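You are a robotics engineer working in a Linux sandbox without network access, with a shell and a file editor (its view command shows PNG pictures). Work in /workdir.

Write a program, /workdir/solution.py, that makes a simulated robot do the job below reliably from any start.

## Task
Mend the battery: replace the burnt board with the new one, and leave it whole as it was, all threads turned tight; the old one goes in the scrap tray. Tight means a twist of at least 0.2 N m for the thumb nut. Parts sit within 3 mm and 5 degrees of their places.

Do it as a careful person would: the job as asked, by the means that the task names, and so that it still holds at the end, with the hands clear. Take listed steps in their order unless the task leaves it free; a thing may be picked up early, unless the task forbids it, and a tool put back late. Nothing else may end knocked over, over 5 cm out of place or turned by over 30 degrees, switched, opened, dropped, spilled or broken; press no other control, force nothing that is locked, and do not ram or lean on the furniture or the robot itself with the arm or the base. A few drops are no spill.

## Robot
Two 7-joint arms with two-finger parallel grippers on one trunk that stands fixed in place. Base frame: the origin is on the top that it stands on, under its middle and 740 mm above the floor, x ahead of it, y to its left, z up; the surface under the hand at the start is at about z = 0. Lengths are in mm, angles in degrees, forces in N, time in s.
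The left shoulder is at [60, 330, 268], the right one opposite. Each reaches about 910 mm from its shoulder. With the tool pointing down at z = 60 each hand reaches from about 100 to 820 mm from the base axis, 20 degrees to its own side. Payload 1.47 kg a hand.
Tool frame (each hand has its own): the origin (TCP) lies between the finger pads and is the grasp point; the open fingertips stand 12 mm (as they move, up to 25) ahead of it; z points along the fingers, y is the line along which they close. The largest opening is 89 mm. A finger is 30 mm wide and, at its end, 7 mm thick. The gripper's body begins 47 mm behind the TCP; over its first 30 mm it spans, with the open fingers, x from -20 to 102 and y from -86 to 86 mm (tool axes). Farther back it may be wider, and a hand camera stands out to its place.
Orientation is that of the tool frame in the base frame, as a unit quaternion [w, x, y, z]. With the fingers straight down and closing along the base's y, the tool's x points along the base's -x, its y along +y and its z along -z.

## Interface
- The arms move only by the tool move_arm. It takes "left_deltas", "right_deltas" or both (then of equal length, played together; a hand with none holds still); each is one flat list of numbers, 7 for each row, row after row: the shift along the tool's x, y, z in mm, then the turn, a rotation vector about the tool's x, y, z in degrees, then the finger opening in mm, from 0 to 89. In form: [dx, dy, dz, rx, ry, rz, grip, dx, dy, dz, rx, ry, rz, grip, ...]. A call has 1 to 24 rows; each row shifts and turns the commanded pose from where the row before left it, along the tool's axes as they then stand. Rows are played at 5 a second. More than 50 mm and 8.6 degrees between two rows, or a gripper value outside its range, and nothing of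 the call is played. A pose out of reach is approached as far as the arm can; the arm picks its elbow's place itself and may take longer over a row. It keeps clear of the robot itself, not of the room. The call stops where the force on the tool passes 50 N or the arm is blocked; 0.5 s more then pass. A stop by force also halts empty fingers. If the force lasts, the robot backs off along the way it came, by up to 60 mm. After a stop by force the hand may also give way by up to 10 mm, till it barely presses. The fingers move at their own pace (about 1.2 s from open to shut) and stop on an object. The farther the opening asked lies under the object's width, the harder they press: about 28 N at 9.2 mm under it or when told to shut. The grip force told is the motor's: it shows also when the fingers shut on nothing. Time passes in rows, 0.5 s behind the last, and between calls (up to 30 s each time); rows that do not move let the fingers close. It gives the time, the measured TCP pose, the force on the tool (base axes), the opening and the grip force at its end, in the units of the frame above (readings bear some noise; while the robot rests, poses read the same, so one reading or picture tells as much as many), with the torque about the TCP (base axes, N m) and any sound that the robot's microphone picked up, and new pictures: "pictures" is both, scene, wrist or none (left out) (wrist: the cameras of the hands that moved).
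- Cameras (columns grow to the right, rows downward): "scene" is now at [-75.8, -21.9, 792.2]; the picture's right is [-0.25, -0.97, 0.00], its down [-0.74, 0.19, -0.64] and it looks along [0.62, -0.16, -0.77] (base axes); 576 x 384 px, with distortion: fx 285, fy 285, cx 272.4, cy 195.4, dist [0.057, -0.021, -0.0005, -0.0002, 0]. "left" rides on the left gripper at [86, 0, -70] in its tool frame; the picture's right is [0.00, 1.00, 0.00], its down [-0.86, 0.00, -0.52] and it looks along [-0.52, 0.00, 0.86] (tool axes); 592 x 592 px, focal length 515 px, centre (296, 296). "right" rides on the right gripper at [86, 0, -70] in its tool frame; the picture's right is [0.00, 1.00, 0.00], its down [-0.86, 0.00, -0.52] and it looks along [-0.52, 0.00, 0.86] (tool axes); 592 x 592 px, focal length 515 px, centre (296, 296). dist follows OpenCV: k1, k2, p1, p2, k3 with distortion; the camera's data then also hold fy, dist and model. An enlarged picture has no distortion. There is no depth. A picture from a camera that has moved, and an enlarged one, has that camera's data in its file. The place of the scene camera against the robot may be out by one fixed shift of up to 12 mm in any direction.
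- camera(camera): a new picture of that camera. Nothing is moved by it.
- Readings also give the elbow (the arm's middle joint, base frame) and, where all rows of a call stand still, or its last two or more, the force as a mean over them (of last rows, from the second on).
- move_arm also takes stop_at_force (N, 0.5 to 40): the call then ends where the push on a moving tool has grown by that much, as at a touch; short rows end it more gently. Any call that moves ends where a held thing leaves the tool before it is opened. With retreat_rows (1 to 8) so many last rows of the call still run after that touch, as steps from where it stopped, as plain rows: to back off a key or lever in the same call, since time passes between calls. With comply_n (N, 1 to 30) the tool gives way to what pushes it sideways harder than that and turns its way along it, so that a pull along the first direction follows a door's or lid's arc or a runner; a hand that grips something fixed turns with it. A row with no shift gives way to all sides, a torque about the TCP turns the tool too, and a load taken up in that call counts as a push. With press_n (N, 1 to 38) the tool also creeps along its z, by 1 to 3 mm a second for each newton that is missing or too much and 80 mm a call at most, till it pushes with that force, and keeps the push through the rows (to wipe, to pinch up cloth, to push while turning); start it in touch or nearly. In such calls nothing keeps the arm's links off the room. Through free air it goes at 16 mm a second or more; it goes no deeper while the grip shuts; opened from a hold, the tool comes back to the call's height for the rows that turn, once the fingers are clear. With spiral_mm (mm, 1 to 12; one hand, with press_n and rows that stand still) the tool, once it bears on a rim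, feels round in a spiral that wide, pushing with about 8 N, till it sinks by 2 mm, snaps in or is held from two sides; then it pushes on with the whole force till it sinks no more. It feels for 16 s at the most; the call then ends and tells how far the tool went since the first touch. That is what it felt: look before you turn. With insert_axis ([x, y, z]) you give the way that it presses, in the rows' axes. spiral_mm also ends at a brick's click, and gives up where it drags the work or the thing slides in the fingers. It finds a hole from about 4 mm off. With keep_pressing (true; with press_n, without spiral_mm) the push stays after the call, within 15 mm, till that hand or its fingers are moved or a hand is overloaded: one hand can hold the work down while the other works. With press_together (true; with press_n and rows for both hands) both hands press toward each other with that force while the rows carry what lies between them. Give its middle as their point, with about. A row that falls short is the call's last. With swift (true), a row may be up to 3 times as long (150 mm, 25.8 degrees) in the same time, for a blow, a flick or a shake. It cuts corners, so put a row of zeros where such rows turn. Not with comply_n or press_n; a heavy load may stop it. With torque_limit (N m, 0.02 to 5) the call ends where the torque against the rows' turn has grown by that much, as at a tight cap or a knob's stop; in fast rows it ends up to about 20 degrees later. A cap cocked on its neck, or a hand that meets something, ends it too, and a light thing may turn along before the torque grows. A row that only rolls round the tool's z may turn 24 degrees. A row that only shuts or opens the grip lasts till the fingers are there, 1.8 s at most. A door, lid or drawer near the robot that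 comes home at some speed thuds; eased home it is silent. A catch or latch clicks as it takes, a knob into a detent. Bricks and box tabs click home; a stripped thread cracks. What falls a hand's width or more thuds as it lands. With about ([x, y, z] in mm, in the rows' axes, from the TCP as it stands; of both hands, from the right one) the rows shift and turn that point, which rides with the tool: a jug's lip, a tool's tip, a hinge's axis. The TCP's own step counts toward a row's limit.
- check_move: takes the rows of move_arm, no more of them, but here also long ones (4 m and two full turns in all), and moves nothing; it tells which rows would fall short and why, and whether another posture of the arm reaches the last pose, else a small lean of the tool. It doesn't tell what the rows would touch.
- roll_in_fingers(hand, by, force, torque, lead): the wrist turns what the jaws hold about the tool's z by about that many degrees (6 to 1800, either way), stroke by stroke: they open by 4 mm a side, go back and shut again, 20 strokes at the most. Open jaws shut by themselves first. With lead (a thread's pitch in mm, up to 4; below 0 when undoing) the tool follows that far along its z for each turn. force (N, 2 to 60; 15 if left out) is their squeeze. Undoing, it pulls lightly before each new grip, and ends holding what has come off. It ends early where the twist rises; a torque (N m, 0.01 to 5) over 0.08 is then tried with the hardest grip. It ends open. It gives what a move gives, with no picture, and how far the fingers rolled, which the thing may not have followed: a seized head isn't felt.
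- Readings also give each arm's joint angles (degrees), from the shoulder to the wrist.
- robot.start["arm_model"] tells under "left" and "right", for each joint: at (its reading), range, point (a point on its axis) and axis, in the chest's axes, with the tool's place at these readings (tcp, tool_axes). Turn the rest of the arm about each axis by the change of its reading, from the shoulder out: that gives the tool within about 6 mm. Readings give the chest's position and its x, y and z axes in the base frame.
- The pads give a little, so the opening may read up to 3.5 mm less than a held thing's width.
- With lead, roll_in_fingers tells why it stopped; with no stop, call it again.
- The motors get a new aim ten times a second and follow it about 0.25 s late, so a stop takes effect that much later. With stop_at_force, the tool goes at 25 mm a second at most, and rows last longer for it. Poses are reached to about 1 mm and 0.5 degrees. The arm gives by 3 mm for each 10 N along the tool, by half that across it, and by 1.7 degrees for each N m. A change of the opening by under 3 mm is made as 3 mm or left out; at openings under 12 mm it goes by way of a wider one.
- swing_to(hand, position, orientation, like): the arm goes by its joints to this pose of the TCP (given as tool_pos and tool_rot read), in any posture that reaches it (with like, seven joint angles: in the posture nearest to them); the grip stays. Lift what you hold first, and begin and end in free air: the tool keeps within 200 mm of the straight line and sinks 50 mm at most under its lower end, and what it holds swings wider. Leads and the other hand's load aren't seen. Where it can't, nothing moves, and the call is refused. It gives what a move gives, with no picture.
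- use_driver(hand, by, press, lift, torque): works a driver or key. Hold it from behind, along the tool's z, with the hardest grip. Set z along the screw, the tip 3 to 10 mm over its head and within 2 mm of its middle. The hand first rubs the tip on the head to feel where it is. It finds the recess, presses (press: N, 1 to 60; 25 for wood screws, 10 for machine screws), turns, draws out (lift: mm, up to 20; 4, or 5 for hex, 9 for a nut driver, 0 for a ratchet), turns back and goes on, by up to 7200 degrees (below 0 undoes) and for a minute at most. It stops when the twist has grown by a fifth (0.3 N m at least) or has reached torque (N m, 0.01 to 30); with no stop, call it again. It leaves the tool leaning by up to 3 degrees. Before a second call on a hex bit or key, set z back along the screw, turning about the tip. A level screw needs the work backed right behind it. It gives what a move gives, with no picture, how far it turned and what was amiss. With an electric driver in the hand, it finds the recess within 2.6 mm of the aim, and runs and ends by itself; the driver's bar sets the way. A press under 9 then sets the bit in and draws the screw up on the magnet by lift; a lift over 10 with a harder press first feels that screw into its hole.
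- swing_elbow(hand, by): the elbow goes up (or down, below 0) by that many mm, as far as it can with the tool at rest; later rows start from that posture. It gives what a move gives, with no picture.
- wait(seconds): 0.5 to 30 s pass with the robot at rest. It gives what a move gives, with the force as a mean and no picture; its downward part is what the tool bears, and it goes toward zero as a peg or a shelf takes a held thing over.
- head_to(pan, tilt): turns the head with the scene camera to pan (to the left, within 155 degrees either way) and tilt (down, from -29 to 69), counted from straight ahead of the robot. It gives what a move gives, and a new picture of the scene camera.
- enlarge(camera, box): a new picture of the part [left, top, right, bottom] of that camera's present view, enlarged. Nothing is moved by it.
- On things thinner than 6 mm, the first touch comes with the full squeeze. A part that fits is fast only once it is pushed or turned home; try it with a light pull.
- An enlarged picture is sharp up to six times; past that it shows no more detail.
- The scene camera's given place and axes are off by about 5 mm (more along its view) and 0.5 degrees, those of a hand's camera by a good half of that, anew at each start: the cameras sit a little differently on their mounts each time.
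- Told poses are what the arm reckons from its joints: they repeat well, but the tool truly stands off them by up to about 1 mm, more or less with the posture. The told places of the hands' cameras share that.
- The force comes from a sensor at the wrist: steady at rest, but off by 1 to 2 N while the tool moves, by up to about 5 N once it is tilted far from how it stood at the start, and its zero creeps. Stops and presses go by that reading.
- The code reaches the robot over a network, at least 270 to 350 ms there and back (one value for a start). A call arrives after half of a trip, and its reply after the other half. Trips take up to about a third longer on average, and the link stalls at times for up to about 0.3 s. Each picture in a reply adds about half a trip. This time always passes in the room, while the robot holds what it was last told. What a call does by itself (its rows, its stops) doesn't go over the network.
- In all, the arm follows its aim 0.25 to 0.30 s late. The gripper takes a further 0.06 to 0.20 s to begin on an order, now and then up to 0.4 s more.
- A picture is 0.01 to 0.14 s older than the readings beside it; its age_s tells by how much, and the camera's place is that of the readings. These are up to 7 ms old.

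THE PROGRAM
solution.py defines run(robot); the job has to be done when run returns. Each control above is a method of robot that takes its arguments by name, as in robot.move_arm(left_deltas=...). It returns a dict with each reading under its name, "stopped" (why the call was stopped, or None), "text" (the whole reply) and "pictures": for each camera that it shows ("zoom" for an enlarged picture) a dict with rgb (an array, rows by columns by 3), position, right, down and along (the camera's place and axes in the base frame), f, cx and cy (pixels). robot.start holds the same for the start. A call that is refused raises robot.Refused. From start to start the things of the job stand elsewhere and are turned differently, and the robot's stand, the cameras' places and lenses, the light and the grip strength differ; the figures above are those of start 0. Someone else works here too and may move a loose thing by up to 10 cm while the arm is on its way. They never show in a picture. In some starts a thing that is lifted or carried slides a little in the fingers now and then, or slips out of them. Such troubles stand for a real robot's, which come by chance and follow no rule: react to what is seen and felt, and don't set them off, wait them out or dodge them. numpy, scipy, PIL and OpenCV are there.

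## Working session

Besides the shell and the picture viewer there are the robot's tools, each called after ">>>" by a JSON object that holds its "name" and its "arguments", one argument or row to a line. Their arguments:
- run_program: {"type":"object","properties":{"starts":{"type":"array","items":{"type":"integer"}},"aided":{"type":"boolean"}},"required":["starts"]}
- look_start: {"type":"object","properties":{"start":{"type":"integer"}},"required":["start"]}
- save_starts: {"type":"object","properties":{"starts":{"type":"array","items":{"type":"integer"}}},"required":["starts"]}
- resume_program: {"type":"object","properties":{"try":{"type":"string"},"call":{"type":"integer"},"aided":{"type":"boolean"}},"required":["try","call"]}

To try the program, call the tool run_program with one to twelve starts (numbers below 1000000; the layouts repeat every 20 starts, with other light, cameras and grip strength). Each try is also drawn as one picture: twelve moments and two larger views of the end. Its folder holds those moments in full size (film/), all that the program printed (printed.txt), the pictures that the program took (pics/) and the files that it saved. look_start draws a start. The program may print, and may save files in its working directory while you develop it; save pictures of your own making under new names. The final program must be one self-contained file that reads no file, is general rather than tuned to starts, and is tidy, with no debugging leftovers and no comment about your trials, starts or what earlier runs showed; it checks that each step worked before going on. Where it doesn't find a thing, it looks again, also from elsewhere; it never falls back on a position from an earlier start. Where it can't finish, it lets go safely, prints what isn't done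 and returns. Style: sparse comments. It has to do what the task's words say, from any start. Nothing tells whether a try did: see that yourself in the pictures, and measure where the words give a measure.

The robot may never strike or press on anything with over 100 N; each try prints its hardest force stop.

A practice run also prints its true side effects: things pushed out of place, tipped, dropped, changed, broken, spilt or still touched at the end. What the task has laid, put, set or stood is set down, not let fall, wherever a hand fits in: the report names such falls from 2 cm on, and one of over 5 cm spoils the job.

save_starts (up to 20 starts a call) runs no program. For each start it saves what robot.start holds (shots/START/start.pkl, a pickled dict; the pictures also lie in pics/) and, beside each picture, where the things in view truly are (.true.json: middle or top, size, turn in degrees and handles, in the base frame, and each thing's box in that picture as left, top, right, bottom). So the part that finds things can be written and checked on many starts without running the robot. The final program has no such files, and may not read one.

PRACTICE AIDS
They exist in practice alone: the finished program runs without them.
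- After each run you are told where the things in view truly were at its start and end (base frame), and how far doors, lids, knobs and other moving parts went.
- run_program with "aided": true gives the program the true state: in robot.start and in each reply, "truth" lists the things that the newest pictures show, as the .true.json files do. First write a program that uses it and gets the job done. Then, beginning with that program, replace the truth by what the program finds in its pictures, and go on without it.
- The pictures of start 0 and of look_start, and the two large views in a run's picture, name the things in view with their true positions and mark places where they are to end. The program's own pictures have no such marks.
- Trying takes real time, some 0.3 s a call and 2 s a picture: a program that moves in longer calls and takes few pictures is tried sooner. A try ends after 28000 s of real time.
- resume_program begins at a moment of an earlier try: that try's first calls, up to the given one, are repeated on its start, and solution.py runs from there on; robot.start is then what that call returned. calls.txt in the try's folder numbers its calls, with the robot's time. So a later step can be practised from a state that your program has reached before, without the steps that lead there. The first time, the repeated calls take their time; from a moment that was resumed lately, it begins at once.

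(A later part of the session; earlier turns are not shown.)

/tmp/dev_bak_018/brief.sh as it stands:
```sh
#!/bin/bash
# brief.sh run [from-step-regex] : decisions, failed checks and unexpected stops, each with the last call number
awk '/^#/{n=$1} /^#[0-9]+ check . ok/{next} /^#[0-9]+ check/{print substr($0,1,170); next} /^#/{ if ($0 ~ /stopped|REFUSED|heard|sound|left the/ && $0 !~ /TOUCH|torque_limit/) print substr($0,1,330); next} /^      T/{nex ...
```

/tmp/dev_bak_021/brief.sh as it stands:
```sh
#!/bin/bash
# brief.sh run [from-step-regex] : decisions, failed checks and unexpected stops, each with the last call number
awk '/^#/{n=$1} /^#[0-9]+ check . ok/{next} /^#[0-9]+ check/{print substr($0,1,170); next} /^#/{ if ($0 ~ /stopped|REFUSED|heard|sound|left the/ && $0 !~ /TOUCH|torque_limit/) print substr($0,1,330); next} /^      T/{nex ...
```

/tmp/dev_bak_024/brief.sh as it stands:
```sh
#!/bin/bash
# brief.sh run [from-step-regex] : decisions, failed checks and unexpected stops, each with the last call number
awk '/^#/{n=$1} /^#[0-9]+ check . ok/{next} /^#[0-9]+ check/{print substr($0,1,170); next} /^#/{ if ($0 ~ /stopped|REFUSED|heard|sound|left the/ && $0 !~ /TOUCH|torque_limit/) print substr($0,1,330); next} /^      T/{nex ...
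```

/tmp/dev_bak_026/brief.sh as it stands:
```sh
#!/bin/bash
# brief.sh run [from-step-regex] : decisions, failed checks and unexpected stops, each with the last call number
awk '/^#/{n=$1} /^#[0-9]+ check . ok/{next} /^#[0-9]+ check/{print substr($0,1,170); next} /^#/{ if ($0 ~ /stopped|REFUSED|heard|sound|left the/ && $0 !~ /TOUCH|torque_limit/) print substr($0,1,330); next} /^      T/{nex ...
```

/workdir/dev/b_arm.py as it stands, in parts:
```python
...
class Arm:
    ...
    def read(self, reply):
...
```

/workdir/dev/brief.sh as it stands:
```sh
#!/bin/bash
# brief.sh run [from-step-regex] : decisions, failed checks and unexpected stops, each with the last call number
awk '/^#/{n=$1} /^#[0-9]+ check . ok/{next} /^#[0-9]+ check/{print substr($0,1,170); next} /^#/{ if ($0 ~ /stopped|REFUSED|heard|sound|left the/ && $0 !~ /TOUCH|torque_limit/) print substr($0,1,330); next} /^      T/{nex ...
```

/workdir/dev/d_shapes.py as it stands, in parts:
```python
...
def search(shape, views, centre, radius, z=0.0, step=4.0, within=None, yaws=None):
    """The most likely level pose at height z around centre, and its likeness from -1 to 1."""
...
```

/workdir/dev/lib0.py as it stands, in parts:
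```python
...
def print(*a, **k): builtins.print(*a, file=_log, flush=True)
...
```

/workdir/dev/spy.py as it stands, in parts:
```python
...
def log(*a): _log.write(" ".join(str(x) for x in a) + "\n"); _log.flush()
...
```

>>> {"name": "run_program", "arguments": {
  "starts": [114,115,116,117,119,127,131,137,144,152,158,161],
  "aided": true
}}

```text
start 114: the program ran to its end; ended at 802 s after 366 calls; force stops 0; side effects: none; picture: runs/027_start114/film.png
truly, at the start (base frame, mm): new board middle [186.0, 286.0, 8.0], turned 72.0 degrees; service hatch middle [260.0, 30.0, 79.0], turned -90.0 degrees; thumb nut middle [260.0, 100.0, 79.0], turned -90.0 degrees; thumb nut middle [260.0, -40.0, 79.0], turned -90.0 degrees; scrap top [250.0, -250.0, 4.0], turned -82.0 degrees; leaflet middle [515.0, -17.0, 133.0], turned -105.0 degrees; scooter pack middle [260.0, 60.0, 44.0], turned -90.0 degrees; scrap tray middle [250.0, -250.0, 15.0], turned -82.0 degrees
truly, at the end (base frame, mm): service hatch middle [261.0, 29.0, 78.0], turned -90.0 degrees; thumb nut middle [260.0, 100.0, 79.0], turned -175.0 degrees; thumb nut middle [260.0, -40.0, 79.0], turned 151.0 degrees; burnt board middle [250.0, -242.0, 12.0], turned -82.0 degrees; scrap top [250.0, -250.0, 4.0], turned -82.0 degrees; scooter pack middle [260.0, 60.0, 44.0], turned -90.0 degrees; leaflet middle [515.0, -17.0, 133.0], turned -105.0 degrees; scrap tray middle [250.0, -250.0, 15.0], turned -82.0 degrees
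The new board is in, the pack is closed with both nuts tight, and the burnt board is in the tray.

start 115: the program ran to its end; ended at 751 s after 363 calls; force stops 0; side effects: none; picture: runs/027_start115/film.png
truly, at the start (base frame, mm): new board middle [157.0, 210.0, 8.0], turned -151.0 degrees; service hatch middle [260.0, -70.0, 79.0], turned -90.0 degrees; thumb nut middle [260.0, 0.0, 79.0], turned -90.0 degrees; thumb nut middle [260.0, -140.0, 79.0], turned -90.0 degrees; scrap top [260.0, -329.0, 4.0], turned -99.0 degrees; leaflet middle [544.0, -130.0, 133.0], turned -84.0 degrees; scrap tray middle [260.0, -329.0, 15.0], turned -99.0 degrees; scooter pack middle [260.0, -40.0, 44.0], turned -90.0 degrees
truly, at the end (base frame, mm): service hatch middle [260.0, -70.0, 78.0], turned -90.0 degrees; thumb nut middle [260.0, -1.0, 79.0], turned 128.0 degrees; thumb nut middle [260.0, -141.0, 79.0], turned 161.0 degrees; burnt board middle [260.0, -332.0, 12.0], turned -98.0 degrees; scrap top [260.0, -329.0, 4.0], turned -99.0 degrees; scooter pack middle [260.0, -41.0, 44.0], turned -90.0 degrees; leaflet middle [544.0, -130.0, 133.0], turned -84.0 degrees; scrap tray middle [260.0, -329.0, 15.0], turned -99.0 degrees
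The new board is in, the pack is closed with both nuts tight, and the burnt board is in the tray.

start 116: the program ran to its end; ended at 960 s after 464 calls; force stops 0; side effects: none; picture: runs/027_start116/film.png
truly, at the start (base frame, mm): new board middle [467.0, -246.0, 8.0], turned -161.0 degrees; service hatch middle [570.0, -40.0, 79.0], turned 0.0 degrees; thumb nut middle [500.0, -40.0, 79.0], turned 0.0 degrees; thumb nut middle [640.0, -40.0, 79.0], turned 0.0 degrees; scrap top [832.0, -117.0, 4.0], turned -21.0 degrees; scooter pack middle [540.0, -40.0, 44.0], turned 0.0 degrees; leaflet middle [682.0, 213.0, 133.0], turned -21.0 degrees
truly, at the end (base frame, mm): service hatch middle [571.0, -39.0, 78.0], turned 0.0 degrees; thumb nut middle [501.0, -40.0, 79.0], turned -146.0 degrees; thumb nut middle [641.0, -39.0, 79.0], turned -94.0 degrees; burnt board middle [833.0, -118.0, 12.0], turned 160.0 degrees; scrap top [832.0, -117.0, 4.0], turned -21.0 degrees; scooter pack middle [541.0, -39.0, 44.0], turned 0.0 degrees; leaflet middle [682.0, 213.0, 133.0], turned -21.0 degrees; scrap tray middle [832.0, -117.0, 15.0], turned -21.0 degrees
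The new board is in, the pack is closed with both nuts tight, and the burnt board is in the tray.

start 117: the program ran to its end; ended at 805 s after 399 calls; force stops 0; side effects: none; picture: runs/027_start117/film.png
truly, at the start (base frame, mm): new board middle [204.0, 217.0, 8.0], turned 25.0 degrees; service hatch middle [260.0, -170.0, 79.0], turned -90.0 degrees; thumb nut middle [260.0, -100.0, 79.0], turned -90.0 degrees; thumb nut middle [260.0, -240.0, 79.0], turned -90.0 degrees; leaflet middle [453.0, -125.0, 133.0], turned -96.0 degrees; scooter pack middle [260.0, -140.0, 44.0], turned -90.0 degrees
truly, at the end (base frame, mm): service hatch middle [260.0, -169.0, 78.0], turned -90.0 degrees; thumb nut middle [260.0, -100.0, 79.0], turned 169.0 degrees; thumb nut middle [260.0, -240.0, 79.0], turned 125.0 degrees; burnt board middle [170.0, -479.0, 12.0], turned -104.0 degrees; scrap top [170.0, -478.0, 4.0], turned -104.0 degrees; scooter pack middle [260.0, -140.0, 44.0], turned -90.0 degrees; leaflet middle [453.0, -125.0, 133.0], turned -96.0 degrees; scrap tray middle [170.0, -478.0, 15.0], turned -104.0 degrees
The new board is in, the pack is closed with both nuts tight, and the burnt board is in the tray.

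start 119: the program ran to its end; ended at 790 s after 369 calls; force stops 0; side effects: none; picture: runs/027_start119/film.png
truly, at the start (base frame, mm): new board middle [246.0, 323.0, 8.0], turned -79.0 degrees; service hatch middle [260.0, 30.0, 79.0], turned -90.0 degrees; thumb nut middle [260.0, 100.0, 79.0], turned -90.0 degrees; thumb nut middle [260.0, -40.0, 79.0], turned -90.0 degrees; scrap top [262.0, -259.0, 4.0], turned -123.0 degrees; leaflet middle [527.0, 44.0, 133.0], turned -94.0 degrees; scooter pack middle [260.0, 60.0, 44.0], turned -90.0 degrees; scrap tray middle [262.0, -259.0, 15.0], turned -123.0 degrees
truly, at the end (base frame, mm): new board middle [259.0, 30.0, 58.0], turned -90.0 degrees; service hatch middle [259.0, 30.0, 78.0], turned -90.0 degrees; thumb nut middle [259.0, 99.0, 79.0], turned -174.0 degrees; thumb nut middle [259.0, -41.0, 79.0], turned 115.0 degrees; burnt board middle [262.0, -260.0, 12.0], turned -123.0 degrees; scrap top [262.0, -259.0, 4.0], turned -123.0 degrees; scooter pack middle [259.0, 59.0, 44.0], turned -90.0 degrees; leaflet middle [527.0, 44.0, 133.0], turned -94.0 degrees; scrap tray middle [262.0, -259.0, 15.0], turned -123.0 degrees
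The new board is in, the pack is closed with both nuts tight, and the burnt board is in the tray.

start 127: the program ran to its end; ended at 789 s after 356 calls; force stops 0; side effects: none; picture: runs/027_start127/film.png
truly, at the start (base frame, mm): new board middle [197.0, 135.0, 8.0], turned 133.0 degrees; service hatch middle [260.0, -120.0, 79.0], turned -90.0 degrees; thumb nut middle [260.0, -50.0, 79.0], turned -90.0 degrees; thumb nut middle [260.0, -190.0, 79.0], turned -90.0 degrees; scrap top [214.0, -356.0, 4.0], turned -96.0 degrees; leaflet middle [509.0, -139.0, 133.0], turned -82.0 degrees; scooter pack middle [260.0, -90.0, 44.0], turned -90.0 degrees; scrap tray middle [214.0, -356.0, 15.0], turned -96.0 degrees
truly, at the end (base frame, mm): service hatch middle [261.0, -119.0, 78.0], turned -90.0 degrees; thumb nut middle [260.0, -50.0, 79.0], turned 116.0 degrees; thumb nut middle [260.0, -190.0, 79.0], turned 114.0 degrees; burnt board middle [214.0, -356.0, 12.0], turned -96.0 degrees; scrap top [214.0, -356.0, 4.0], turned -96.0 degrees; scooter pack middle [260.0, -90.0, 44.0], turned -90.0 degrees; leaflet middle [509.0, -139.0, 133.0], turned -82.0 degrees; scrap tray middle [214.0, -356.0, 15.0], turned -96.0 degrees
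The new board is in, the pack is closed with both nuts tight, and the burnt board is in the tray.

start 131: the program ran to its end; ended at 972 s after 545 calls; force stops 0; side effects: none; picture: runs/027_start131/film.png
truly, at the start (base frame, mm): service hatch middle [260.0, 230.0, 79.0], turned -90.0 degrees; thumb nut middle [260.0, 300.0, 79.0], turned -90.0 degrees; thumb nut middle [260.0, 160.0, 79.0], turned -90.0 degrees; scrap top [164.0, -11.0, 4.0], turned -116.0 degrees; leaflet middle [512.0, 282.0, 133.0], turned -92.0 degrees; scooter pack middle [260.0, 260.0, 44.0], turned -90.0 degrees; scrap tray middle [164.0, -11.0, 15.0], turned -116.0 degrees
truly, at the end (base frame, mm): new board middle [260.0, 231.0, 58.0], turned -90.0 degrees; service hatch middle [260.0, 230.0, 79.0], turned -89.0 degrees; thumb nut middle [320.0, 39.0, 8.0], turned 135.0 degrees; thumb nut middle [302.0, -41.0, 8.0], turned -37.0 degrees; burnt board middle [164.0, -12.0, 12.0], turned -116.0 degrees; scrap top [164.0, -11.0, 4.0], turned -116.0 degrees; scrap tray middle [164.0, -11.0, 15.0], turned -116.0 degrees; scooter pack middle [260.0, 261.0, 44.0], turned -90.0 degrees; leaflet middle [512.0, 282.0, 133.0], turned -92.0 degrees
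Stopped: the thumb nut doesn't stay in the fingers or doesn't go to its place. Not done: screw a thumb nut on tight; screw a thumb nut on tight; check the closed pack.

start 137: the program ran to its end; ended at 819 s after 409 calls; force stops 0; side effects: none; picture: runs/027_start137/film.png
truly, at the start (base frame, mm): new board middle [204.0, 217.0, 8.0], turned 25.0 degrees; service hatch middle [260.0, -170.0, 79.0], turned -90.0 degrees; thumb nut middle [260.0, -100.0, 79.0], turned -90.0 degrees; thumb nut middle [260.0, -240.0, 79.0], turned -90.0 degrees; leaflet middle [453.0, -125.0, 133.0], turned -96.0 degrees; scooter pack middle [260.0, -140.0, 44.0], turned -90.0 degrees
truly, at the end (base frame, mm): service hatch middle [260.0, -170.0, 78.0], turned -90.0 degrees; thumb nut middle [260.0, -100.0, 79.0], turned 94.0 degrees; thumb nut middle [260.0, -240.0, 79.0], turned 18.0 degrees; burnt board middle [186.0, -460.0, 12.0], turned 76.0 degrees; scrap top [170.0, -478.0, 4.0], turned -104.0 degrees; scooter pack middle [260.0, -140.0, 44.0], turned -90.0 degrees; leaflet middle [453.0, -125.0, 133.0], turned -96.0 degrees; scrap tray middle [170.0, -478.0, 15.0], turned -104.0 degrees
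The new board is in, the pack is closed with both nuts tight, and the burnt board is in the tray.

start 144: the program ran to its end; ended at 330 s after 99 calls; force stops 0; side effects: none; picture: runs/027_start144/film.png
truly, at the start (base frame, mm): new board middle [43.0, 207.0, 8.0], turned -151.0 degrees; service hatch middle [260.0, -20.0, 79.0], turned -90.0 degrees; thumb nut middle [260.0, 50.0, 79.0], turned -90.0 degrees; thumb nut middle [260.0, -90.0, 79.0], turned -90.0 degrees; scrap top [268.0, -262.0, 4.0], turned -79.0 degrees; leaflet middle [565.0, -12.0, 133.0], turned -78.0 degrees; scooter pack middle [260.0, 10.0, 44.0], turned -90.0 degrees; scrap tray middle [268.0, -262.0, 15.0], turned -79.0 degrees
truly, at the end (base frame, mm): new board middle [43.0, 207.0, 8.0], turned -151.0 degrees; service hatch middle [260.0, -21.0, 78.0], turned -90.0 degrees; thumb nut middle [399.0, -99.0, 8.0], turned -136.0 degrees; thumb nut middle [260.0, -91.0, 79.0], turned -159.0 degrees; scrap top [268.0, -262.0, 4.0], turned -79.0 degrees; scooter pack middle [260.0, 9.0, 44.0], turned -90.0 degrees; scrap tray middle [268.0, -262.0, 15.0], turned -79.0 degrees; leaflet middle [565.0, -12.0, 133.0], turned -78.0 degrees
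Stopped: a thumb nut doesn't come off. Not done: take off a thumb nut; take off the hatch; put the burnt board in the scrap tray; fit the new board; fit the hatch; screw a thumb nut on tight; screw a thumb nut on tight; check the closed pack.

start 152: the program ran to its end; ended at 755 s after 332 calls; force stops 0; side effects: none; picture: runs/027_start152/film.png
truly, at the start (base frame, mm): new board middle [49.0, 136.0, 8.0], turned -108.0 degrees; service hatch middle [260.0, -70.0, 79.0], turned -90.0 degrees; thumb nut middle [260.0, 0.0, 79.0], turned -90.0 degrees; thumb nut middle [260.0, -140.0, 79.0], turned -90.0 degrees; scrap top [204.0, -313.0, 4.0], turned -110.0 degrees; leaflet middle [532.0, -201.0, 133.0], turned -85.0 degrees; scooter pack middle [260.0, -40.0, 44.0], turned -90.0 degrees; scrap tray middle [204.0, -313.0, 15.0], turned -110.0 degrees
truly, at the end (base frame, mm): service hatch middle [259.0, -71.0, 78.0], turned -90.0 degrees; thumb nut middle [260.0, -1.0, 79.0], turned 110.0 degrees; thumb nut middle [259.0, -141.0, 79.0], turned 130.0 degrees; burnt board middle [204.0, -312.0, 12.0], turned -110.0 degrees; scrap top [204.0, -313.0, 4.0], turned -110.0 degrees; scooter pack middle [260.0, -41.0, 44.0], turned -90.0 degrees; leaflet middle [532.0, -201.0, 133.0], turned -85.0 degrees; scrap tray middle [204.0, -313.0, 15.0], turned -110.0 degrees
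The new board is in, the pack is closed with both nuts tight, and the burnt board is in the tray.

start 158: the program ran to its end; ended at 771 s after 368 calls; force stops 0; side effects: none; picture: runs/027_start158/film.png
truly, at the start (base frame, mm): service hatch middle [260.0, 130.0, 79.0], turned -90.0 degrees; thumb nut middle [260.0, 200.0, 79.0], turned -90.0 degrees; thumb nut middle [260.0, 60.0, 79.0], turned -90.0 degrees; scrap top [152.0, -72.0, 4.0], turned -86.0 degrees; leaflet middle [506.0, 106.0, 133.0], turned -91.0 degrees; scooter pack middle [260.0, 160.0, 44.0], turned -90.0 degrees; scrap tray middle [152.0, -72.0, 15.0], turned -86.0 degrees
truly, at the end (base frame, mm): service hatch middle [259.0, 130.0, 78.0], turned -90.0 degrees; thumb nut middle [260.0, 199.0, 79.0], turned 134.0 degrees; thumb nut middle [259.0, 59.0, 79.0], turned 80.0 degrees; burnt board middle [153.0, -79.0, 12.0], turned -86.0 degrees; scrap top [152.0, -72.0, 4.0], turned -86.0 degrees; scooter pack middle [259.0, 159.0, 44.0], turned -90.0 degrees; leaflet middle [506.0, 106.0, 133.0], turned -91.0 degrees; scrap tray middle [152.0, -72.0, 15.0], turned -86.0 degrees
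The new board is in, the pack is closed with both nuts tight, and the burnt board is in the tray.

start 161: the program ran to its end; ended at 782 s after 363 calls; force stops 0; side effects: none; picture: runs/027_start161/film.png
truly, at the start (base frame, mm): new board middle [249.0, 224.0, 8.0], turned -23.0 degrees; service hatch middle [160.0, -20.0, 79.0], turned -90.0 degrees; thumb nut middle [160.0, 50.0, 79.0], turned -90.0 degrees; thumb nut middle [160.0, -90.0, 79.0], turned -90.0 degrees; scrap top [226.0, -312.0, 4.0], turned -69.0 degrees; leaflet middle [458.0, 0.0, 133.0], turned -83.0 degrees; scooter pack middle [160.0, 10.0, 44.0], turned -90.0 degrees; scrap tray middle [226.0, -312.0, 15.0], turned -69.0 degrees
truly, at the end (base frame, mm): service hatch middle [160.0, -21.0, 78.0], turned -90.0 degrees; thumb nut middle [160.0, 49.0, 79.0], turned 141.0 degrees; thumb nut middle [160.0, -91.0, 79.0], turned 130.0 degrees; burnt board middle [223.0, -312.0, 12.0], turned -69.0 degrees; scrap top [226.0, -312.0, 4.0], turned -69.0 degrees; scooter pack middle [160.0, 9.0, 44.0], turned -90.0 degrees; leaflet middle [458.0, 0.0, 133.0], turned -83.0 degrees; scrap tray middle [226.0, -312.0, 15.0], turned -69.0 degrees
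The new board is in, the pack is closed with both nuts tight, and the burnt board is in the tray.
```

```bash
cd /workdir; awk '/^#7[2-9] /{p=1} p' runs/027_start144/log.txt | grep -v "check R ok\|check L ok\|sight\|^  File\|~~" | sed -E 's/ q\[[^]]*\]//' | cut -c1-150 | head -60
```

```text
#72 move_ R  t177 n9 g60.0 p[261.7,-90.8,174.7] yaw-69.5 tilt0.2 F[0.2,-0.1,0.3] Mz0.01 gap59.5/0 
#74 move_ R {'pictures': 'wrist'} t179 n1 g60.0 p[261.6,-90.7,174.6] yaw-69.5 tilt0.2 F[0.1,0.0,0.4] Mz0.00 gap59.5/0 
   pack (261.1 8.5 -0.0|-90.0 0.0) 0.98
#75 move_ R  t180 n3 g36.0 p[261.5,-91.0,120.6] yaw-69.0 tilt0.2 F[0.0,0.1,0.1] Mz0.01 gap35.7/0 
#76 move_ R {'stop_at_force': 8} t182 n6 g36.0 p[261.2,-91.4,98.9] yaw-69.0 tilt0.2 F[0.1,0.3,0.6] Mz0.01 gap35.7/0 
#77 move_ R  t186 n12 g0.0 p[261.3,-91.0,98.2] yaw169.7 tilt0.3 F[2.3,5.4,-5.4] Mz-0.10 gap25.8/22 
      T (service,[261,-21,78],-90,0) (thumbn,[260,-91,79],-163,0)
#78 move_ R  t193 n24 g0.0 p[261.4,-90.9,99.8] yaw169.9 tilt0.2 F[2.6,3.2,-4.7] Mz-0.07 gap25.8/22 
      T (scooter,[260,10,44],-90,0) (thumbn,[260,-90,79],-163,0)
#79 move_ R  t200 n24 g13.0 p[261.6,-91.0,100.5] yaw169.7 tilt0.3 F[2.6,2.7,-4.7] Mz-0.09 gap25.8/22 
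#80 move_ R  t207 n24 g13.0 p[262.0,-90.8,101.1] yaw169.7 tilt0.2 F[0.7,3.1,-3.5] Mz-0.08 gap25.8/22 
#81 move_ R  t214 n24 g13.0 p[261.6,-90.8,102.2] yaw169.9 tilt0.3 F[1.6,2.8,-4.0] Mz-0.08 gap25.8/22 
      T (thumbn,[260,-90,79],-162,0)
#82 move_ R  t221 n24 g13.0 p[261.4,-90.8,102.4] yaw170.0 tilt0.3 F[1.4,2.5,-3.7] Mz-0.10 gap25.8/22 
#83 move_ R  t228 n24 g13.0 p[261.4,-90.8,103.0] yaw169.8 tilt0.3 F[2.8,3.0,-4.6] Mz-0.09 gap25.8/21 
#84 move_ R  t235 n24 g13.0 p[261.7,-91.0,104.0] yaw169.9 tilt0.3 F[3.1,1.6,-4.9] Mz-0.10 gap25.8/22 
#85 move_ R  t242 n24 g13.0 p[261.3,-90.9,104.6] yaw169.8 tilt0.1 F[0.8,3.1,-3.8] Mz-0.08 gap25.8/22 
      T (thumbn,[260,-90,79],-161,0)
#86 move_ R  t248 n24 g13.0 p[261.6,-90.8,105.2] yaw169.8 tilt0.2 F[3.4,2.1,-5.1] Mz-0.08 gap25.8/22 
#87 move_ R  t256 n24 g13.0 p[261.2,-90.8,105.6] yaw169.8 tilt0.1 F[1.0,1.8,-4.5] Mz-0.03 gap25.8/22 
      T (scooter,[260,9,44],-90,0) (thumbn,[260,-91,79],-161,0)
#88 move_ R  t262 n24 g13.0 p[261.3,-90.8,105.5] yaw169.6 tilt0.2 F[0.7,2.3,-4.0] Mz-0.05 gap25.8/22 
#89 move_ R  t270 n24 g13.0 p[261.6,-90.9,105.6] yaw169.7 tilt0.2 F[1.8,2.5,-4.1] Mz-0.11 gap25.8/22 
#90 move_ R  t277 n24 g13.0 p[261.8,-90.8,105.9] yaw169.9 tilt0.2 F[0.8,2.5,-3.5] Mz-0.13 gap25.8/22 
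      T (thumbn,[260,-91,79],-160,0)
#91 move_ R  t284 n24 g13.0 p[261.8,-90.9,105.7] yaw169.9 tilt0.1 F[0.9,2.9,-4.2] Mz-0.11 gap25.8/22 
#92 move_ R  t291 n24 g13.0 p[261.6,-90.8,105.7] yaw169.7 tilt0.2 F[0.1,2.6,-4.8] Mz-0.11 gap25.8/22 
#93 move_ R  t298 n24 g13.0 p[261.8,-90.9,105.7] yaw169.9 tilt0.1 F[3.1,1.7,-4.9] Mz-0.11 gap25.8/22 
      T (service,[260,-21,78],-90,0)
#94 move_ R  t305 n24 g13.0 p[261.5,-90.9,105.7] yaw169.8 tilt0.2 F[0.8,2.4,-4.7] Mz-0.07 gap25.8/22 
      T (thumbn,[260,-91,79],-159,0)
#95 move_ R  t312 n24 g13.0 p[261.5,-90.9,105.6] yaw169.8 tilt0.0 F[1.6,2.3,-4.9] Mz-0.08 gap25.8/22 
#96 move_ R  t319 n24 g13.0 p[261.6,-90.9,105.9] yaw169.7 tilt0.2 F[1.2,1.7,-4.4] Mz-0.09 gap25.8/22 
#97 move_ R  t326 n24 g13.0 p[261.7,-91.0,105.8] yaw169.8 tilt0.1 F[1.1,2.3,-4.7] Mz-0.10 gap25.8/22 
Traceback (most recent call last):
<run_path>.Trouble: a thumb nut doesn't come off

#98 move_ R  t328 n1 g32.8 p[261.8,-90.9,105.9] yaw169.8 tilt0.1 F[-0.1,0.1,0.4] Mz0.00 gap33.3/0 
#99 move_ R  t330 n5 g32.8 p[261.0,-91.7,250.3] yaw169.8 tilt0.1 F[0.0,0.1,0.3] Mz0.01 gap33.3/0 
```

```bash
cd /workdir; dev/brief.sh 027_start131/ "take off a thumb" | grep -v "check [LR]" | cut -c1-150 | grep -v "seen\|in hand\|put " | head -50; dev/brief.sh 027_start131/ "screw a thumb" | grep "check [LR]" | cut -c1-230 | head -5
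```

```text
#52 == take off a thumb nut
#56 pack (260.1 261.1 0.0|-90.0 0.0) 0.98
#79 == take off a thumb nut
#84 pack (260.4 261.3 0.1|-90.0 0.0) 0.93
#98 move_ R t271 n2 g13.0 p[260.9,161.7,156.4] yaw-172.1 tilt0.1 q[10,34,68,107,-35,63,-96] F[-0.3,0.1,-0.5] Mz-0.02 gap12.5/0 stopped in row 2 (right
#108 pack (260.3 260.6 0.2|-89.7 0.1) 0.96
#127 == take off the hatch
#127 way hatch right 2.4 grip 180/0 (460.0 -40.0 0.0|-179.7 0.0) rolls -20 36 stretch 525 418 z 270
#150 way burnt board right 0.3 grip 180/0 (164.0 0.0 4.0|-118.9 0.0) rolls -20 11 stretch 523 270 z 133
#170 == fit the new board
#170 way new board left 6.1 grip 90/-25 (260.5 230.6 50.0|-89.7 0.0) rolls -4 -21 stretch 212 264 z 145
#188 pack (259.6 260.4 0.2|-89.8 0.0) 1.00
#197 pack (259.9 260.5 -0.0|-89.8 0.0) 0.99
#197 == fit the hatch
#197 way hatch right 1.0 grip 180/0 (260.0 230.5 68.0|-89.8 0.0) rolls 36 -20 stretch 419 525 z 270
#213 pack (260.3 260.6 0.0|-89.7 0.0) 0.00
#222 pack (260.4 262.0 0.5|-90.0 0.0) 0.98
#222 == screw a thumb nut on tight
#222 way thumb nut right 0.0 grip 180/0 (260.4 302.0 78.0|-90.0 0.0) rolls -125 -18 stretch 377 593 z 156
#249 way thumb nut right 0.0 grip 180/0 (260.4 302.0 78.0|-90.0 0.0) rolls -125 -18 stretch 376 593 z 156
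#276 way thumb nut right 0.0 grip -60/0 (260.4 302.0 78.0|30.0 0.0) rolls 115 102 stretch 377 593 z 156
#304 way thumb nut right 0.0 grip 180/0 (260.4 302.0 78.0|-90.0 0.0) rolls -125 -18 stretch 376 593 z 156
#332 way thumb nut right 0.0 grip 180/0 (260.4 302.0 78.0|-90.0 0.0) rolls -125 -18 stretch 377 593 z 156
#359 way thumb nut right 0.0 grip 180/0 (260.4 302.0 78.0|-90.0 0.0) rolls -125 -18 stretch 376 593 z 156
#386 way thumb nut right 0.0 grip -60/0 (260.4 302.0 78.0|30.0 0.0) rolls 115 102 stretch 377 593 z 156
#413 way thumb nut right 0.0 grip 180/0 (260.4 302.0 78.0|-90.0 0.0) rolls -125 -18 stretch 376 593 z 156
#438 way thumb nut right 0.0 grip 180/0 (260.4 302.0 78.0|-90.0 0.0) rolls -125 -18 stretch 376 593 z 156
#465 way thumb nut right 0.0 grip -60/0 (260.4 302.0 78.0|30.0 0.0) rolls 115 102 stretch 377 593 z 156
#491 way thumb nut right 0.0 grip 180/0 (260.4 302.0 78.0|-90.0 0.0) rolls -125 -18 stretch 376 593 z 156
#519 way thumb nut right 0.0 grip 180/0 (260.4 302.0 78.0|-90.0 0.0) rolls -125 -18 stretch 377 593 z 156
#543 step()
#543 self.carry(nut, goals, partial(self.start_thread, x))
#543 raise Trouble(f"the {thing.name} doesn't stay in the fingers or doesn't go to its place")
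#543 <run_path>.Trouble: the thumb nut doesn't stay in the fingers or doesn't go to its place
#234 check R right hand would fall short: row 5, 6, 7 (row 5: the arm would meet the other arm; short by 39.0 mm and 1.0 degrees; another posture of the arm reaches the l
#235 check R right hand would fall short: row 5, 6 (row 5: the arm would meet the other arm; short by 30.0 mm and 1.0 degrees; another posture of the arm reaches the last
#236 check R right hand would fall short: row 5, 6, 7 (row 5: the arm would meet the other arm; short by 48.0 mm and 1.0 degrees; another posture of the arm reaches the l
#237 check R right hand would fall short: row 6, 7 (row 6: the arm would meet the other arm; short by 32.0 mm and 0.0 degrees; another posture of the arm reaches the last
#261 check R right hand would fall short: row 5, 6, 7 (row 5: the arm would meet the other arm; short by 38.0 mm and 1.0 degrees; another posture of the arm reaches the l
```

```bash
cd /workdir; grep -n "thumbn" runs/027_start144/log.txt | cut -c1-170 | head -24; awk '/^#4[4-9] /{p=1} /^#58 /{p=0} p' runs/027_start144/log.txt | grep "^#" | grep -v check | sed -E 's/ q\[[^]]*\]//' | cut -c1-130; grep -l roll_in runs/*/calls.txt; grep -h "roll_in" dev/p*.py | head
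```

```text
58:      T (thumbn,[260,50,80],136,0)
60:      T (scooter,[260,9,44],-90,0) (service,[260,-21,79],-90,0) (thumbn,[260,-91,79],-90,0) (thumbn,[260,49,81],16,0)
62:      T (thumbn,[260,49,81],-104,0)
64:      T (thumbn,[260,49,82],135,0)
66:      T (thumbn,[260,49,83],15,0)
68:      T (thumbn,[260,49,83],-106,0)
70:      T (thumbn,[260,49,84],134,0)
72:      T (thumbn,[260,49,85],14,0)
74:      T (thumbn,[260,49,85],-106,0)
76:      T (thumbn,[261,49,87],134,0)
78:      T (thumbn,[263,49,96],134,0)
80:      T (thumbn,[263,50,136],134,0)
83:      T (thumbn,[348,-37,130],-27,1)
85:      T (thumbn,[400,-99,76],-136,1)
89:      T (thumbn,[398,-99,24],-136,0)
91:      T (thumbn,[400,-99,23],-136,0)
93:      T (thumbn,[399,-98,22],-136,0)
95:      T (thumbn,[399,-99,22],-136,0)
97:      T (thumbn,[399,-99,8],-136,0)
119:      T (service,[261,-21,78],-90,0) (thumbn,[260,-91,79],-163,0)
121:      T (scooter,[260,10,44],-90,0) (thumbn,[260,-90,79],-163,0)
125:      T (thumbn,[260,-90,79],-162,0)
130:      T (thumbn,[260,-90,79],-161,0)
133:      T (scooter,[260,9,44],-90,0) (thumbn,[260,-91,79],-161,0)
#44 move_ R  t76 n3 g36.0 p[261.3,49.4,120.3] yaw-57.2 tilt0.1 F[0.1,0.0,0.1] Mz0.00 gap36.0/0 
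#45 move_ R {'stop_at_force': 8} t78 n6 g36.0 p[261.9,49.1,98.6] yaw-57.2 tilt0.1 F[-0.1,0.0,0.3] Mz0.01 gap36.0/0 
#46 move_ R  t82 n12 g0.0 p[258.5,49.4,98.5] yaw-177.5 tilt0.3 F[-4.5,1.0,-4.9] Mz-0.01 gap25.2/22 
#47 move_ R  t88 n24 g0.0 p[259.2,49.2,99.7] yaw-177.5 tilt0.3 F[-4.4,3.0,-3.3] Mz-0.01 gap25.2/22 
#48 move_ R  t95 n24 g13.0 p[260.3,49.3,100.7] yaw-177.8 tilt0.1 F[-3.5,0.7,-3.4] Mz0.00 gap25.2/22 
#49 move_ R  t102 n24 g13.0 p[260.3,49.2,101.1] yaw-177.8 tilt0.4 F[-3.5,1.3,-3.3] Mz-0.01 gap25.2/22 
#50 move_ R  t109 n24 g13.0 p[260.3,49.4,101.6] yaw-177.9 tilt0.0 F[-2.2,1.2,-4.2] Mz0.02 gap25.2/21 
#51 move_ R  t116 n24 g13.0 p[259.8,49.2,102.5] yaw-177.8 tilt0.3 F[-3.1,1.5,-3.0] Mz-0.02 gap25.2/22 
#52 move_ R  t123 n24 g13.0 p[259.5,49.4,103.4] yaw-177.6 tilt0.2 F[-3.0,1.5,-3.2] Mz-0.01 gap25.2/22 
#53 move_ R  t130 n24 g13.0 p[259.8,49.2,104.0] yaw-177.8 tilt0.3 F[-2.7,2.2,-3.4] Mz-0.02 gap25.2/22 
#54 move_ R  t137 n24 g13.0 p[259.9,49.2,104.5] yaw-177.7 tilt0.3 F[-3.0,1.2,-3.0] Mz-0.02 gap25.2/22 
#55 move_ R  t144 n24 g13.0 p[260.4,49.2,107.1] yaw-177.8 tilt0.3 F[-3.6,1.2,-0.9] Mz0.01 gap25.2/22 
#56 move_ R {'stop_at_force': 5} t145 n4 g13.0 p[262.2,48.6,115.4] yaw-178.2 tilt0.1 F[0.1,0.1,-0.2] Mz0.00 gap25.2/22 
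#57 move_ R  t147 n2 g13.0 p[261.9,49.5,155.7] yaw-178.2 tilt0.1 F[0.1,0.0,-0.3] Mz0.00 gap25.2/22 
runs/005_start3/calls.txt
runs/012_start23/calls.txt
runs/012_start42/calls.txt
runs/012_start68/calls.txt
runs/012_start95/calls.txt
        R.read(robot.roll_in_fingers(hand="right", **k)); R.aim = R.tool; R.opening = R.gap; robot.camera(camera="right")
```

```bash
cd /workdir; python3 - <<'E'
import re,glob
# first strokes of every unscrewing: grip force, nut yaw before/after
for f in sorted(glob.glob('runs/02[4-7]*/log.txt')):
    L=open(f).read().split('\n'); out=[]
    for i,l in enumerate(L):
        if re.search(r' n12 g0.0 | n10 g0.0 | n8 g0.0 ',l) and 'gap25' in l:
            m=re.search(r'p\[(.*?)\].*Mz(\S+) gap(\S+)',l); p=eval(m[1])
            def near(ls):
                for x in ls:
                    for mm in re.finditer(r'\(thumbn,\[(.*?)\],(-?\d+),',x):
                        q=eval(mm[1])
                        if abs(q[0]-p[0])+abs(q[1]-p[1])<8: return mm[2]
            out.append('%s Mz%s yaw %s->%s'%(m[3],m[2],near(L[:i][::-1]),near(L[i+1:i+2])))
    print(f[5:17],' | '.join(out))
E
```

```text
024_start100 25.2/28 Mz0.04 yaw None->-131 | 25.2/28 Mz-0.01 yaw None->-138
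024_start102 25.2/23 Mz-0.03 yaw None->133 | 25.2/23 Mz0.02 yaw None->149
024_start104 25.1/27 Mz-0.01 yaw None->138 | 25.1/28 Mz-0.02 yaw -90->152
024_start106 25.2/29 Mz-0.01 yaw None->47 | 25.5/28 Mz-0.03 yaw -180->59
024_start107 25.2/28 Mz0.01 yaw None->129
024_start111 25.2/28 Mz0.00 yaw None->148
024_start112 25.2/28 Mz-0.04 yaw None->133 | 25.2/28 Mz-0.03 yaw None->148
024_start118 25.2/28 Mz-0.02 yaw None->146 | 25.2/27 Mz0.00 yaw -90->137
025_start100 25.2/28 Mz0.00 yaw None->-132
025_start107 25.2/28 Mz-0.02 yaw None->129 | 25.2/28 Mz-0.01 yaw -90->140
025_start111 25.2/28 Mz0.03 yaw None->148 | 25.2/27 Mz-0.01 yaw None->144
026_start101 25.2/28 Mz-0.04 yaw None->149 | 25.2/28 Mz0.01 yaw None->143
026_start103 25.2/23 Mz-0.02 yaw None->133 | 25.2/22 Mz0.02 yaw None->148
026_start105 25.2/28 Mz-0.02 yaw None->-132 | 25.2/27 Mz-0.02 yaw None->-139
026_start107 25.2/28 Mz-0.01 yaw None->129 | 25.2/28 Mz0.00 yaw None->140
026_start108 25.3/28 Mz-0.03 yaw None->133 | 25.3/28 Mz-0.02 yaw None->148
026_start109 25.2/26 Mz0.04 yaw None->-132 | 25.2/26 Mz0.05 yaw None->-139
026_start110 25.2/28 Mz0.02 yaw None->-132 | 25.2/28 Mz0.00 yaw None->-139
026_start113 25.2/28 Mz0.02 yaw None->140 | 25.2/28 Mz-0.02 yaw None->131
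027_start114 25.2/29 Mz0.03 yaw None->140 | 25.2/28 Mz0.00 yaw None->131
027_start115 25.1/24 Mz-0.01 yaw None->134 | 25.1/23 Mz-0.03 yaw None->149
027_start116 25.3/28 Mz-0.02 yaw None->-132 | 25.3/27 Mz0.02 yaw None->-139
027_start117 25.9/27 Mz-0.02 yaw None->149 | 25.7/28 Mz0.02 yaw -90->149
027_start119 25.2/28 Mz-0.01 yaw None->141 | 25.2/28 Mz-0.02 yaw -90->131
027_start127 25.2/28 Mz0.00 yaw None->132 | 25.2/28 Mz0.00 yaw None->126
027_start131 25.2/27 Mz0.02 yaw None->147 | 25.2/28 Mz-0.01 yaw None->143 | 25.6/28 Mz-0.01 yaw 151->152 | 25.6/28 Mz0.00 yaw -35->-35
027_start137 25.2/28 Mz-0.01 yaw None->130 | 25.2/28 Mz-0.01 yaw -90->96
027_start144 25.2/22 Mz-0.01 yaw None->136 | 25.8/22 Mz-0.10 yaw -90->-163
027_start152 25.2/28 Mz-0.01 yaw None->134 | 25.2/28 Mz0.01 yaw -90->149
027_start158 25.3/22 Mz-0.03 yaw None->144 | 25.3/22 Mz0.02 yaw None->137
027_start161 25.2/21 Mz-0.03 yaw None->149 | 25.2/21 Mz-0.04 yaw None->142
```

```bash
cd /workdir; grep -E "^#(7[0-9]|4[3-6]) " runs/027_start144/log.txt | cut -c1-170; grep -n "^7[5-8] \|^4[5-7] " runs/027_start144/calls.txt; grep -h -i "roll" runs/012_start*/log.txt runs/005_start3/log.txt runs/005_start3/printed.txt | cut -c1-330 | head -20; sed -n 1,41p dev/p8.py | cut -c1-200
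```

```text
#43 move_ R {'pictures': 'wrist'} t74 n1 g60.0 p[261.4,49.2,174.6] yaw-57.2 tilt0.3 q[30,-4,31,130,3,53,116] F[-0.2,0.0,0.0] Mz0.01 gap59.8/0 
#44 move_ R  t76 n3 g36.0 p[261.3,49.4,120.3] yaw-57.2 tilt0.1 q[30,1,31,134,-1,44,120] F[0.1,0.0,0.1] Mz0.00 gap36.0/0 
#45 move_ R {'stop_at_force': 8} t78 n6 g36.0 p[261.9,49.1,98.6] yaw-57.2 tilt0.1 q[30,4,31,135,-4,40,122] F[-0.1,0.0,0.3] Mz0.01 gap36.0/0 
#46 move_ R  t82 n12 g0.0 p[258.5,49.4,98.5] yaw-177.5 tilt0.3 q[16,5,45,135,-5,40,-115] F[-4.5,1.0,-4.9] Mz-0.01 gap25.2/22 
#70 move_ R {'pictures': 'wrist'} t174 n1 g60.0 p[399.2,-100.1,99.8] yaw-90.0 tilt0.2 q[-6,0,40,139,0,40,124] F[-0.1,-0.1,0.5] Mz0.00 gap59.5/0 
#71 check R ok
#72 move_ R  t177 n9 g60.0 p[261.7,-90.8,174.7] yaw-69.5 tilt0.2 q[12,-33,35,151,22,59,100] F[0.2,-0.1,0.3] Mz0.01 gap59.5/0 
#73 check R ok
#74 move_ R {'pictures': 'wrist'} t179 n1 g60.0 p[261.6,-90.7,174.6] yaw-69.5 tilt0.2 q[12,-33,35,151,22,59,100] F[0.1,0.0,0.4] Mz0.00 gap59.5/0 
#75 move_ R  t180 n3 g36.0 p[261.5,-91.0,120.6] yaw-69.0 tilt0.2 q[11,-26,39,156,23,47,100] F[0.0,0.1,0.1] Mz0.01 gap35.7/0 
#76 move_ R {'stop_at_force': 8} t182 n6 g36.0 p[261.2,-91.4,98.9] yaw-69.0 tilt0.2 q[10,-22,41,158,23,41,101] F[0.1,0.3,0.6] Mz0.01 gap35.7/0 
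#77 move_ R  t186 n12 g0.0 p[261.3,-91.0,98.2] yaw169.7 tilt0.3 q[49,-17,0,159,0,38,-119] F[2.3,5.4,-5.4] Mz-0.10 gap25.8/22 
#78 move_ R  t193 n24 g0.0 p[261.4,-90.9,99.8] yaw169.9 tilt0.2 q[49,-17,0,158,0,39,-120] F[2.6,3.2,-4.7] Mz-0.07 gap25.8/22 
#79 move_ R  t200 n24 g13.0 p[261.6,-91.0,100.5] yaw169.7 tilt0.3 q[49,-18,0,158,0,39,-120] F[2.6,2.7,-4.7] Mz-0.09 gap25.8/22 
45:45 77.8 s move_arm
46:46 81.6 s move_arm
47:47 88.5 s move_arm
75:75 180.4 s move_arm
76:76 182.5 s move_arm
77:77 186.2 s move_arm
78:78 193.2 s move_arm
#19 roll_ R {'by': 120, 'force': 60, 'torque': 0.35, 'lead': 1} t41 n0 g p[260.1,-139.4,97.5] yaw-46.6 tilt0.2 q[21,-27,24,164,17,42,77] F[0.1,0.2,-0.1] Mz0.00 gap38.3/0 fingers rolled: 120.0 / strokes: 2
#21 roll_ R {'by': 60, 'force': 60, 'torque': 0.6} t50 n0 g p[260.5,-140.0,97.5] yaw-106.5 tilt0.0 q[8,-32,39,164,28,45,128] F[0.0,0.0,0.1] Mz0.00 gap38.3/0 fingers rolled: 60.0 / strokes: 1
#35 roll_ R {'by': -90, 'force': 60, 'torque': 0.6, 'lead': -1} t76 n0 g p[260.9,-139.5,97.6] yaw179.3 tilt0.0 q[55,-26,-14,165,-9,40,-128] F[0.3,0.6,-0.1] Mz0.00 gap38.0/0 fingers rolled: -90.0 / strokes: 2
#19 roll_ R {'by': 120, 'force': 60, 'torque': 0.35, 'lead': 1} t40 n0 g p[259.9,-140.1,97.1] yaw-46.5 tilt0.3 q[19,-28,26,165,18,42,76] F[-0.4,0.5,-0.3] Mz-0.01 gap38.4/0 fingers rolled: 120.0 / strokes: 2
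#21 roll_ R {'by': 60, 'force': 60, 'torque': 0.6} t48 n0 g p[259.8,-140.0,97.1] yaw-106.3 tilt0.0 q[6,-32,41,164,29,45,127] F[-0.1,0.1,0.0] Mz0.00 gap38.4/0 fingers rolled: 60.0 / strokes: 1
#35 roll_ R {'by': -90, 'force': 60, 'torque': 0.6, 'lead': -1} t75 n0 g p[260.1,-140.0,98.3] yaw179.4 tilt0.3 q[57,-26,-15,165,-10,41,-128] F[-0.3,0.2,-0.6] Mz-0.01 gap38.4/0 fingers rolled: -90.0 / strokes: 2
#19 roll_ R {'by': 120, 'force': 60, 'torque': 0.35, 'lead': 1} t41 n0 g p[259.8,-140.0,98.2] yaw-46.2 tilt0.0 q[31,-26,14,165,9,41,82] F[0.4,0.1,0.0] Mz0.00 gap38.5/0 fingers rolled: 120.0 / strokes: 2
#21 roll_ R {'by': 60, 'force': 60, 'torque': 0.6} t50 n0 g p[260.3,-139.1,98.5] yaw-106.6 tilt0.0 q[13,-30,34,164,24,44,132] F[0.3,-0.1,-0.2] Mz0.00 gap38.5/0 fingers rolled: 60.0 / strokes: 1
#35 roll_ R {'by': -90, 'force': 60, 'torque': 0.6, 'lead': -1} t79 n0 g p[260.8,-140.1,97.4] yaw179.7 tilt0.2 q[59,-27,-18,165,-12,41,-127] F[0.2,-0.2,-0.1] Mz0.00 gap38.5/0 fingers rolled: -90.0 / strokes: 2
#19 roll_ R {'by': 120, 'force': 60, 'torque': 0.35, 'lead': 1} t40 n0 g p[260.3,-140.4,97.2] yaw-46.4 tilt0.1 q[31,-26,13,165,9,40,82] F[0.0,0.2,0.2] Mz0.00 gap38.4/0 fingers rolled: 120.0 / strokes: 2
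#21 roll_ R {'by': 60, 'force': 60, 'torque': 0.6} t49 n0 g p[259.9,-140.1,97.1] yaw-106.3 tilt0.0 q[13,-30,33,164,24,43,132] F[0.1,0.1,0.2] Mz0.00 gap38.4/0 fingers rolled: 60.0 / strokes: 1
#35 roll_ R {'by': -90, 'force': 60, 'torque': 0.6, 'lead': -1} t76 n0 g p[260.1,-140.2,99.1] yaw179.4 tilt0.1 q[59,-27,-18,165,-12,41,-126] F[0.3,-0.1,0.1] Mz0.01 gap38.4/0 fingers rolled: -90.0 / strokes: 2
right roll {'by': -90, 'lead': -1, 'torque': 0.8, 'force': 30} | p [ 259.6 -139.7   99.5] yaw 135.2 q [ 49.7 -26.6  -6.9 165.4  -4.7  41.2 -88.2] F [ 0.2 -0.4  0.1] M [0.05 0.02 0.  ] gap 38.5 0.0 t 20.6
     fingers rolled: -90.0 / strokes: 2
right roll {'by': -360, 'lead': -1, 'force': 15} | p [ 259.7 -139.7  100.7] yaw 134.8 q [ 61.7 -27.9 -20.7 164.9 -13.5  42.5 -81.5] F [ 0.2 -0.3  0.1] M [0.04 0.03 0.  ] gap 38.5 0.1 t 57.9
     fingers rolled: -360.0 / strokes: 4
right roll {'by': -720, 'lead': -1, 'force': 15} | p [ 260.1 -140.1  101.9] yaw 135.2 q [ 62.6 -27.7 -22.  164.1 -13.2  43.6 -82.5] F [-0.2 -0.7  0.4] M [ 0.1  -0.03  0.  ] gap 38.5 0.0 t 122.0
     fingers rolled: -720.0 / strokes: 6
right roll {'by': -1800, 'lead': -1, 'force': 15} | p [ 259.9 -140.2  103.7] yaw -114.7 q [  88.1  -37.5  -49.4  162.4  -35.5   51.  -175.2] F [-0.3 -0.5  0. ] M [ 0.08 -0.05  0.  ] gap 38.5 0.0 t 190.9
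     fingers rolled: -830.0 / strokes: 6

def run(robot):
    robot = Spy(robot)
    L, R = Arm(robot, "left"), Arm(robot, "right")
    def tr(A, T, z=150):
        H = at_height(T, max(z, T[2,3]))
        A.play(A.sweep(A.aim, A.present_roll(), H, 0.5) + line(H, T) + [T])
    def cam(A): robot.camera(camera=A.side)
    tr(L, L.posed([330, 450, 380], 0), 380)
    R.opening = 38
    xy = [t["centre"][:2] for t in robot.truth if t["name"] == "thumb nut"]; xy.sort(key=lambda p: p[1]); xy = xy[0]
    at = lambda z, roll, dx=0: R.posed([xy[0] + dx, xy[1], z], roll)
    tr(R, at(99, 120))
    z = 99
    for i in range(14):
        back = [at(z, -120), at(z, -120)] + [at(z, -120 + 24 * k * .999) for k in range(1, 11)] if i else []
        fwd = [at(z, 119.76 - 24 * k * .999) for k in range(11)] + [at(z + 2.6, -120)]
        R.play(back + fwd, ([15] + [35] * 11 if i else []) + [15] * 12)
        z += 0.667
        if R.force[2] > -2.5: break
    R.go(at(120, -120)); cam(R)
    for dx in (2.0, 1.2, 0):
        R.play([at(112, -120, dx)] * 3)
        R.go(at(100, -120, dx), step=1.0, stop_at_force=4); R.rest(); cam(R)
        if dx: R.go(raised(R.aim, 8))
    z = R.tool[2, 3] - 1.0
    for i in range(14):
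        R.play([at(z, -120)] * 2, [15, 15])
        st = R.play([at(z, -120 + 24 * k * .999) for k in range(1, 11)], torque_limit=0.15)
        if st: break
        if i < 3:
            R.play([at(z + 2.5, 119.76)] * 3); R.go(at(z, 119.76))
        z -= 0.667
        R.play([at(z + .667, 119.76 - 24 * k * .999) for k in range(11)], [35] * 11)
    R.rest()
    for k in range(12): R.spin(4); 
    R.fingers(35); R.spin(-60); R.fingers(0)
    for k in range(6): R.spin(8); 
    R.fingers(35); R.spin(-60); R.fingers(15)
    for k in range(10): R.spin(-2); 
    R.fingers(35); R.go(raised(R.aim, 40))grep: runs/005_start3/log.txt: No such file or directory
```

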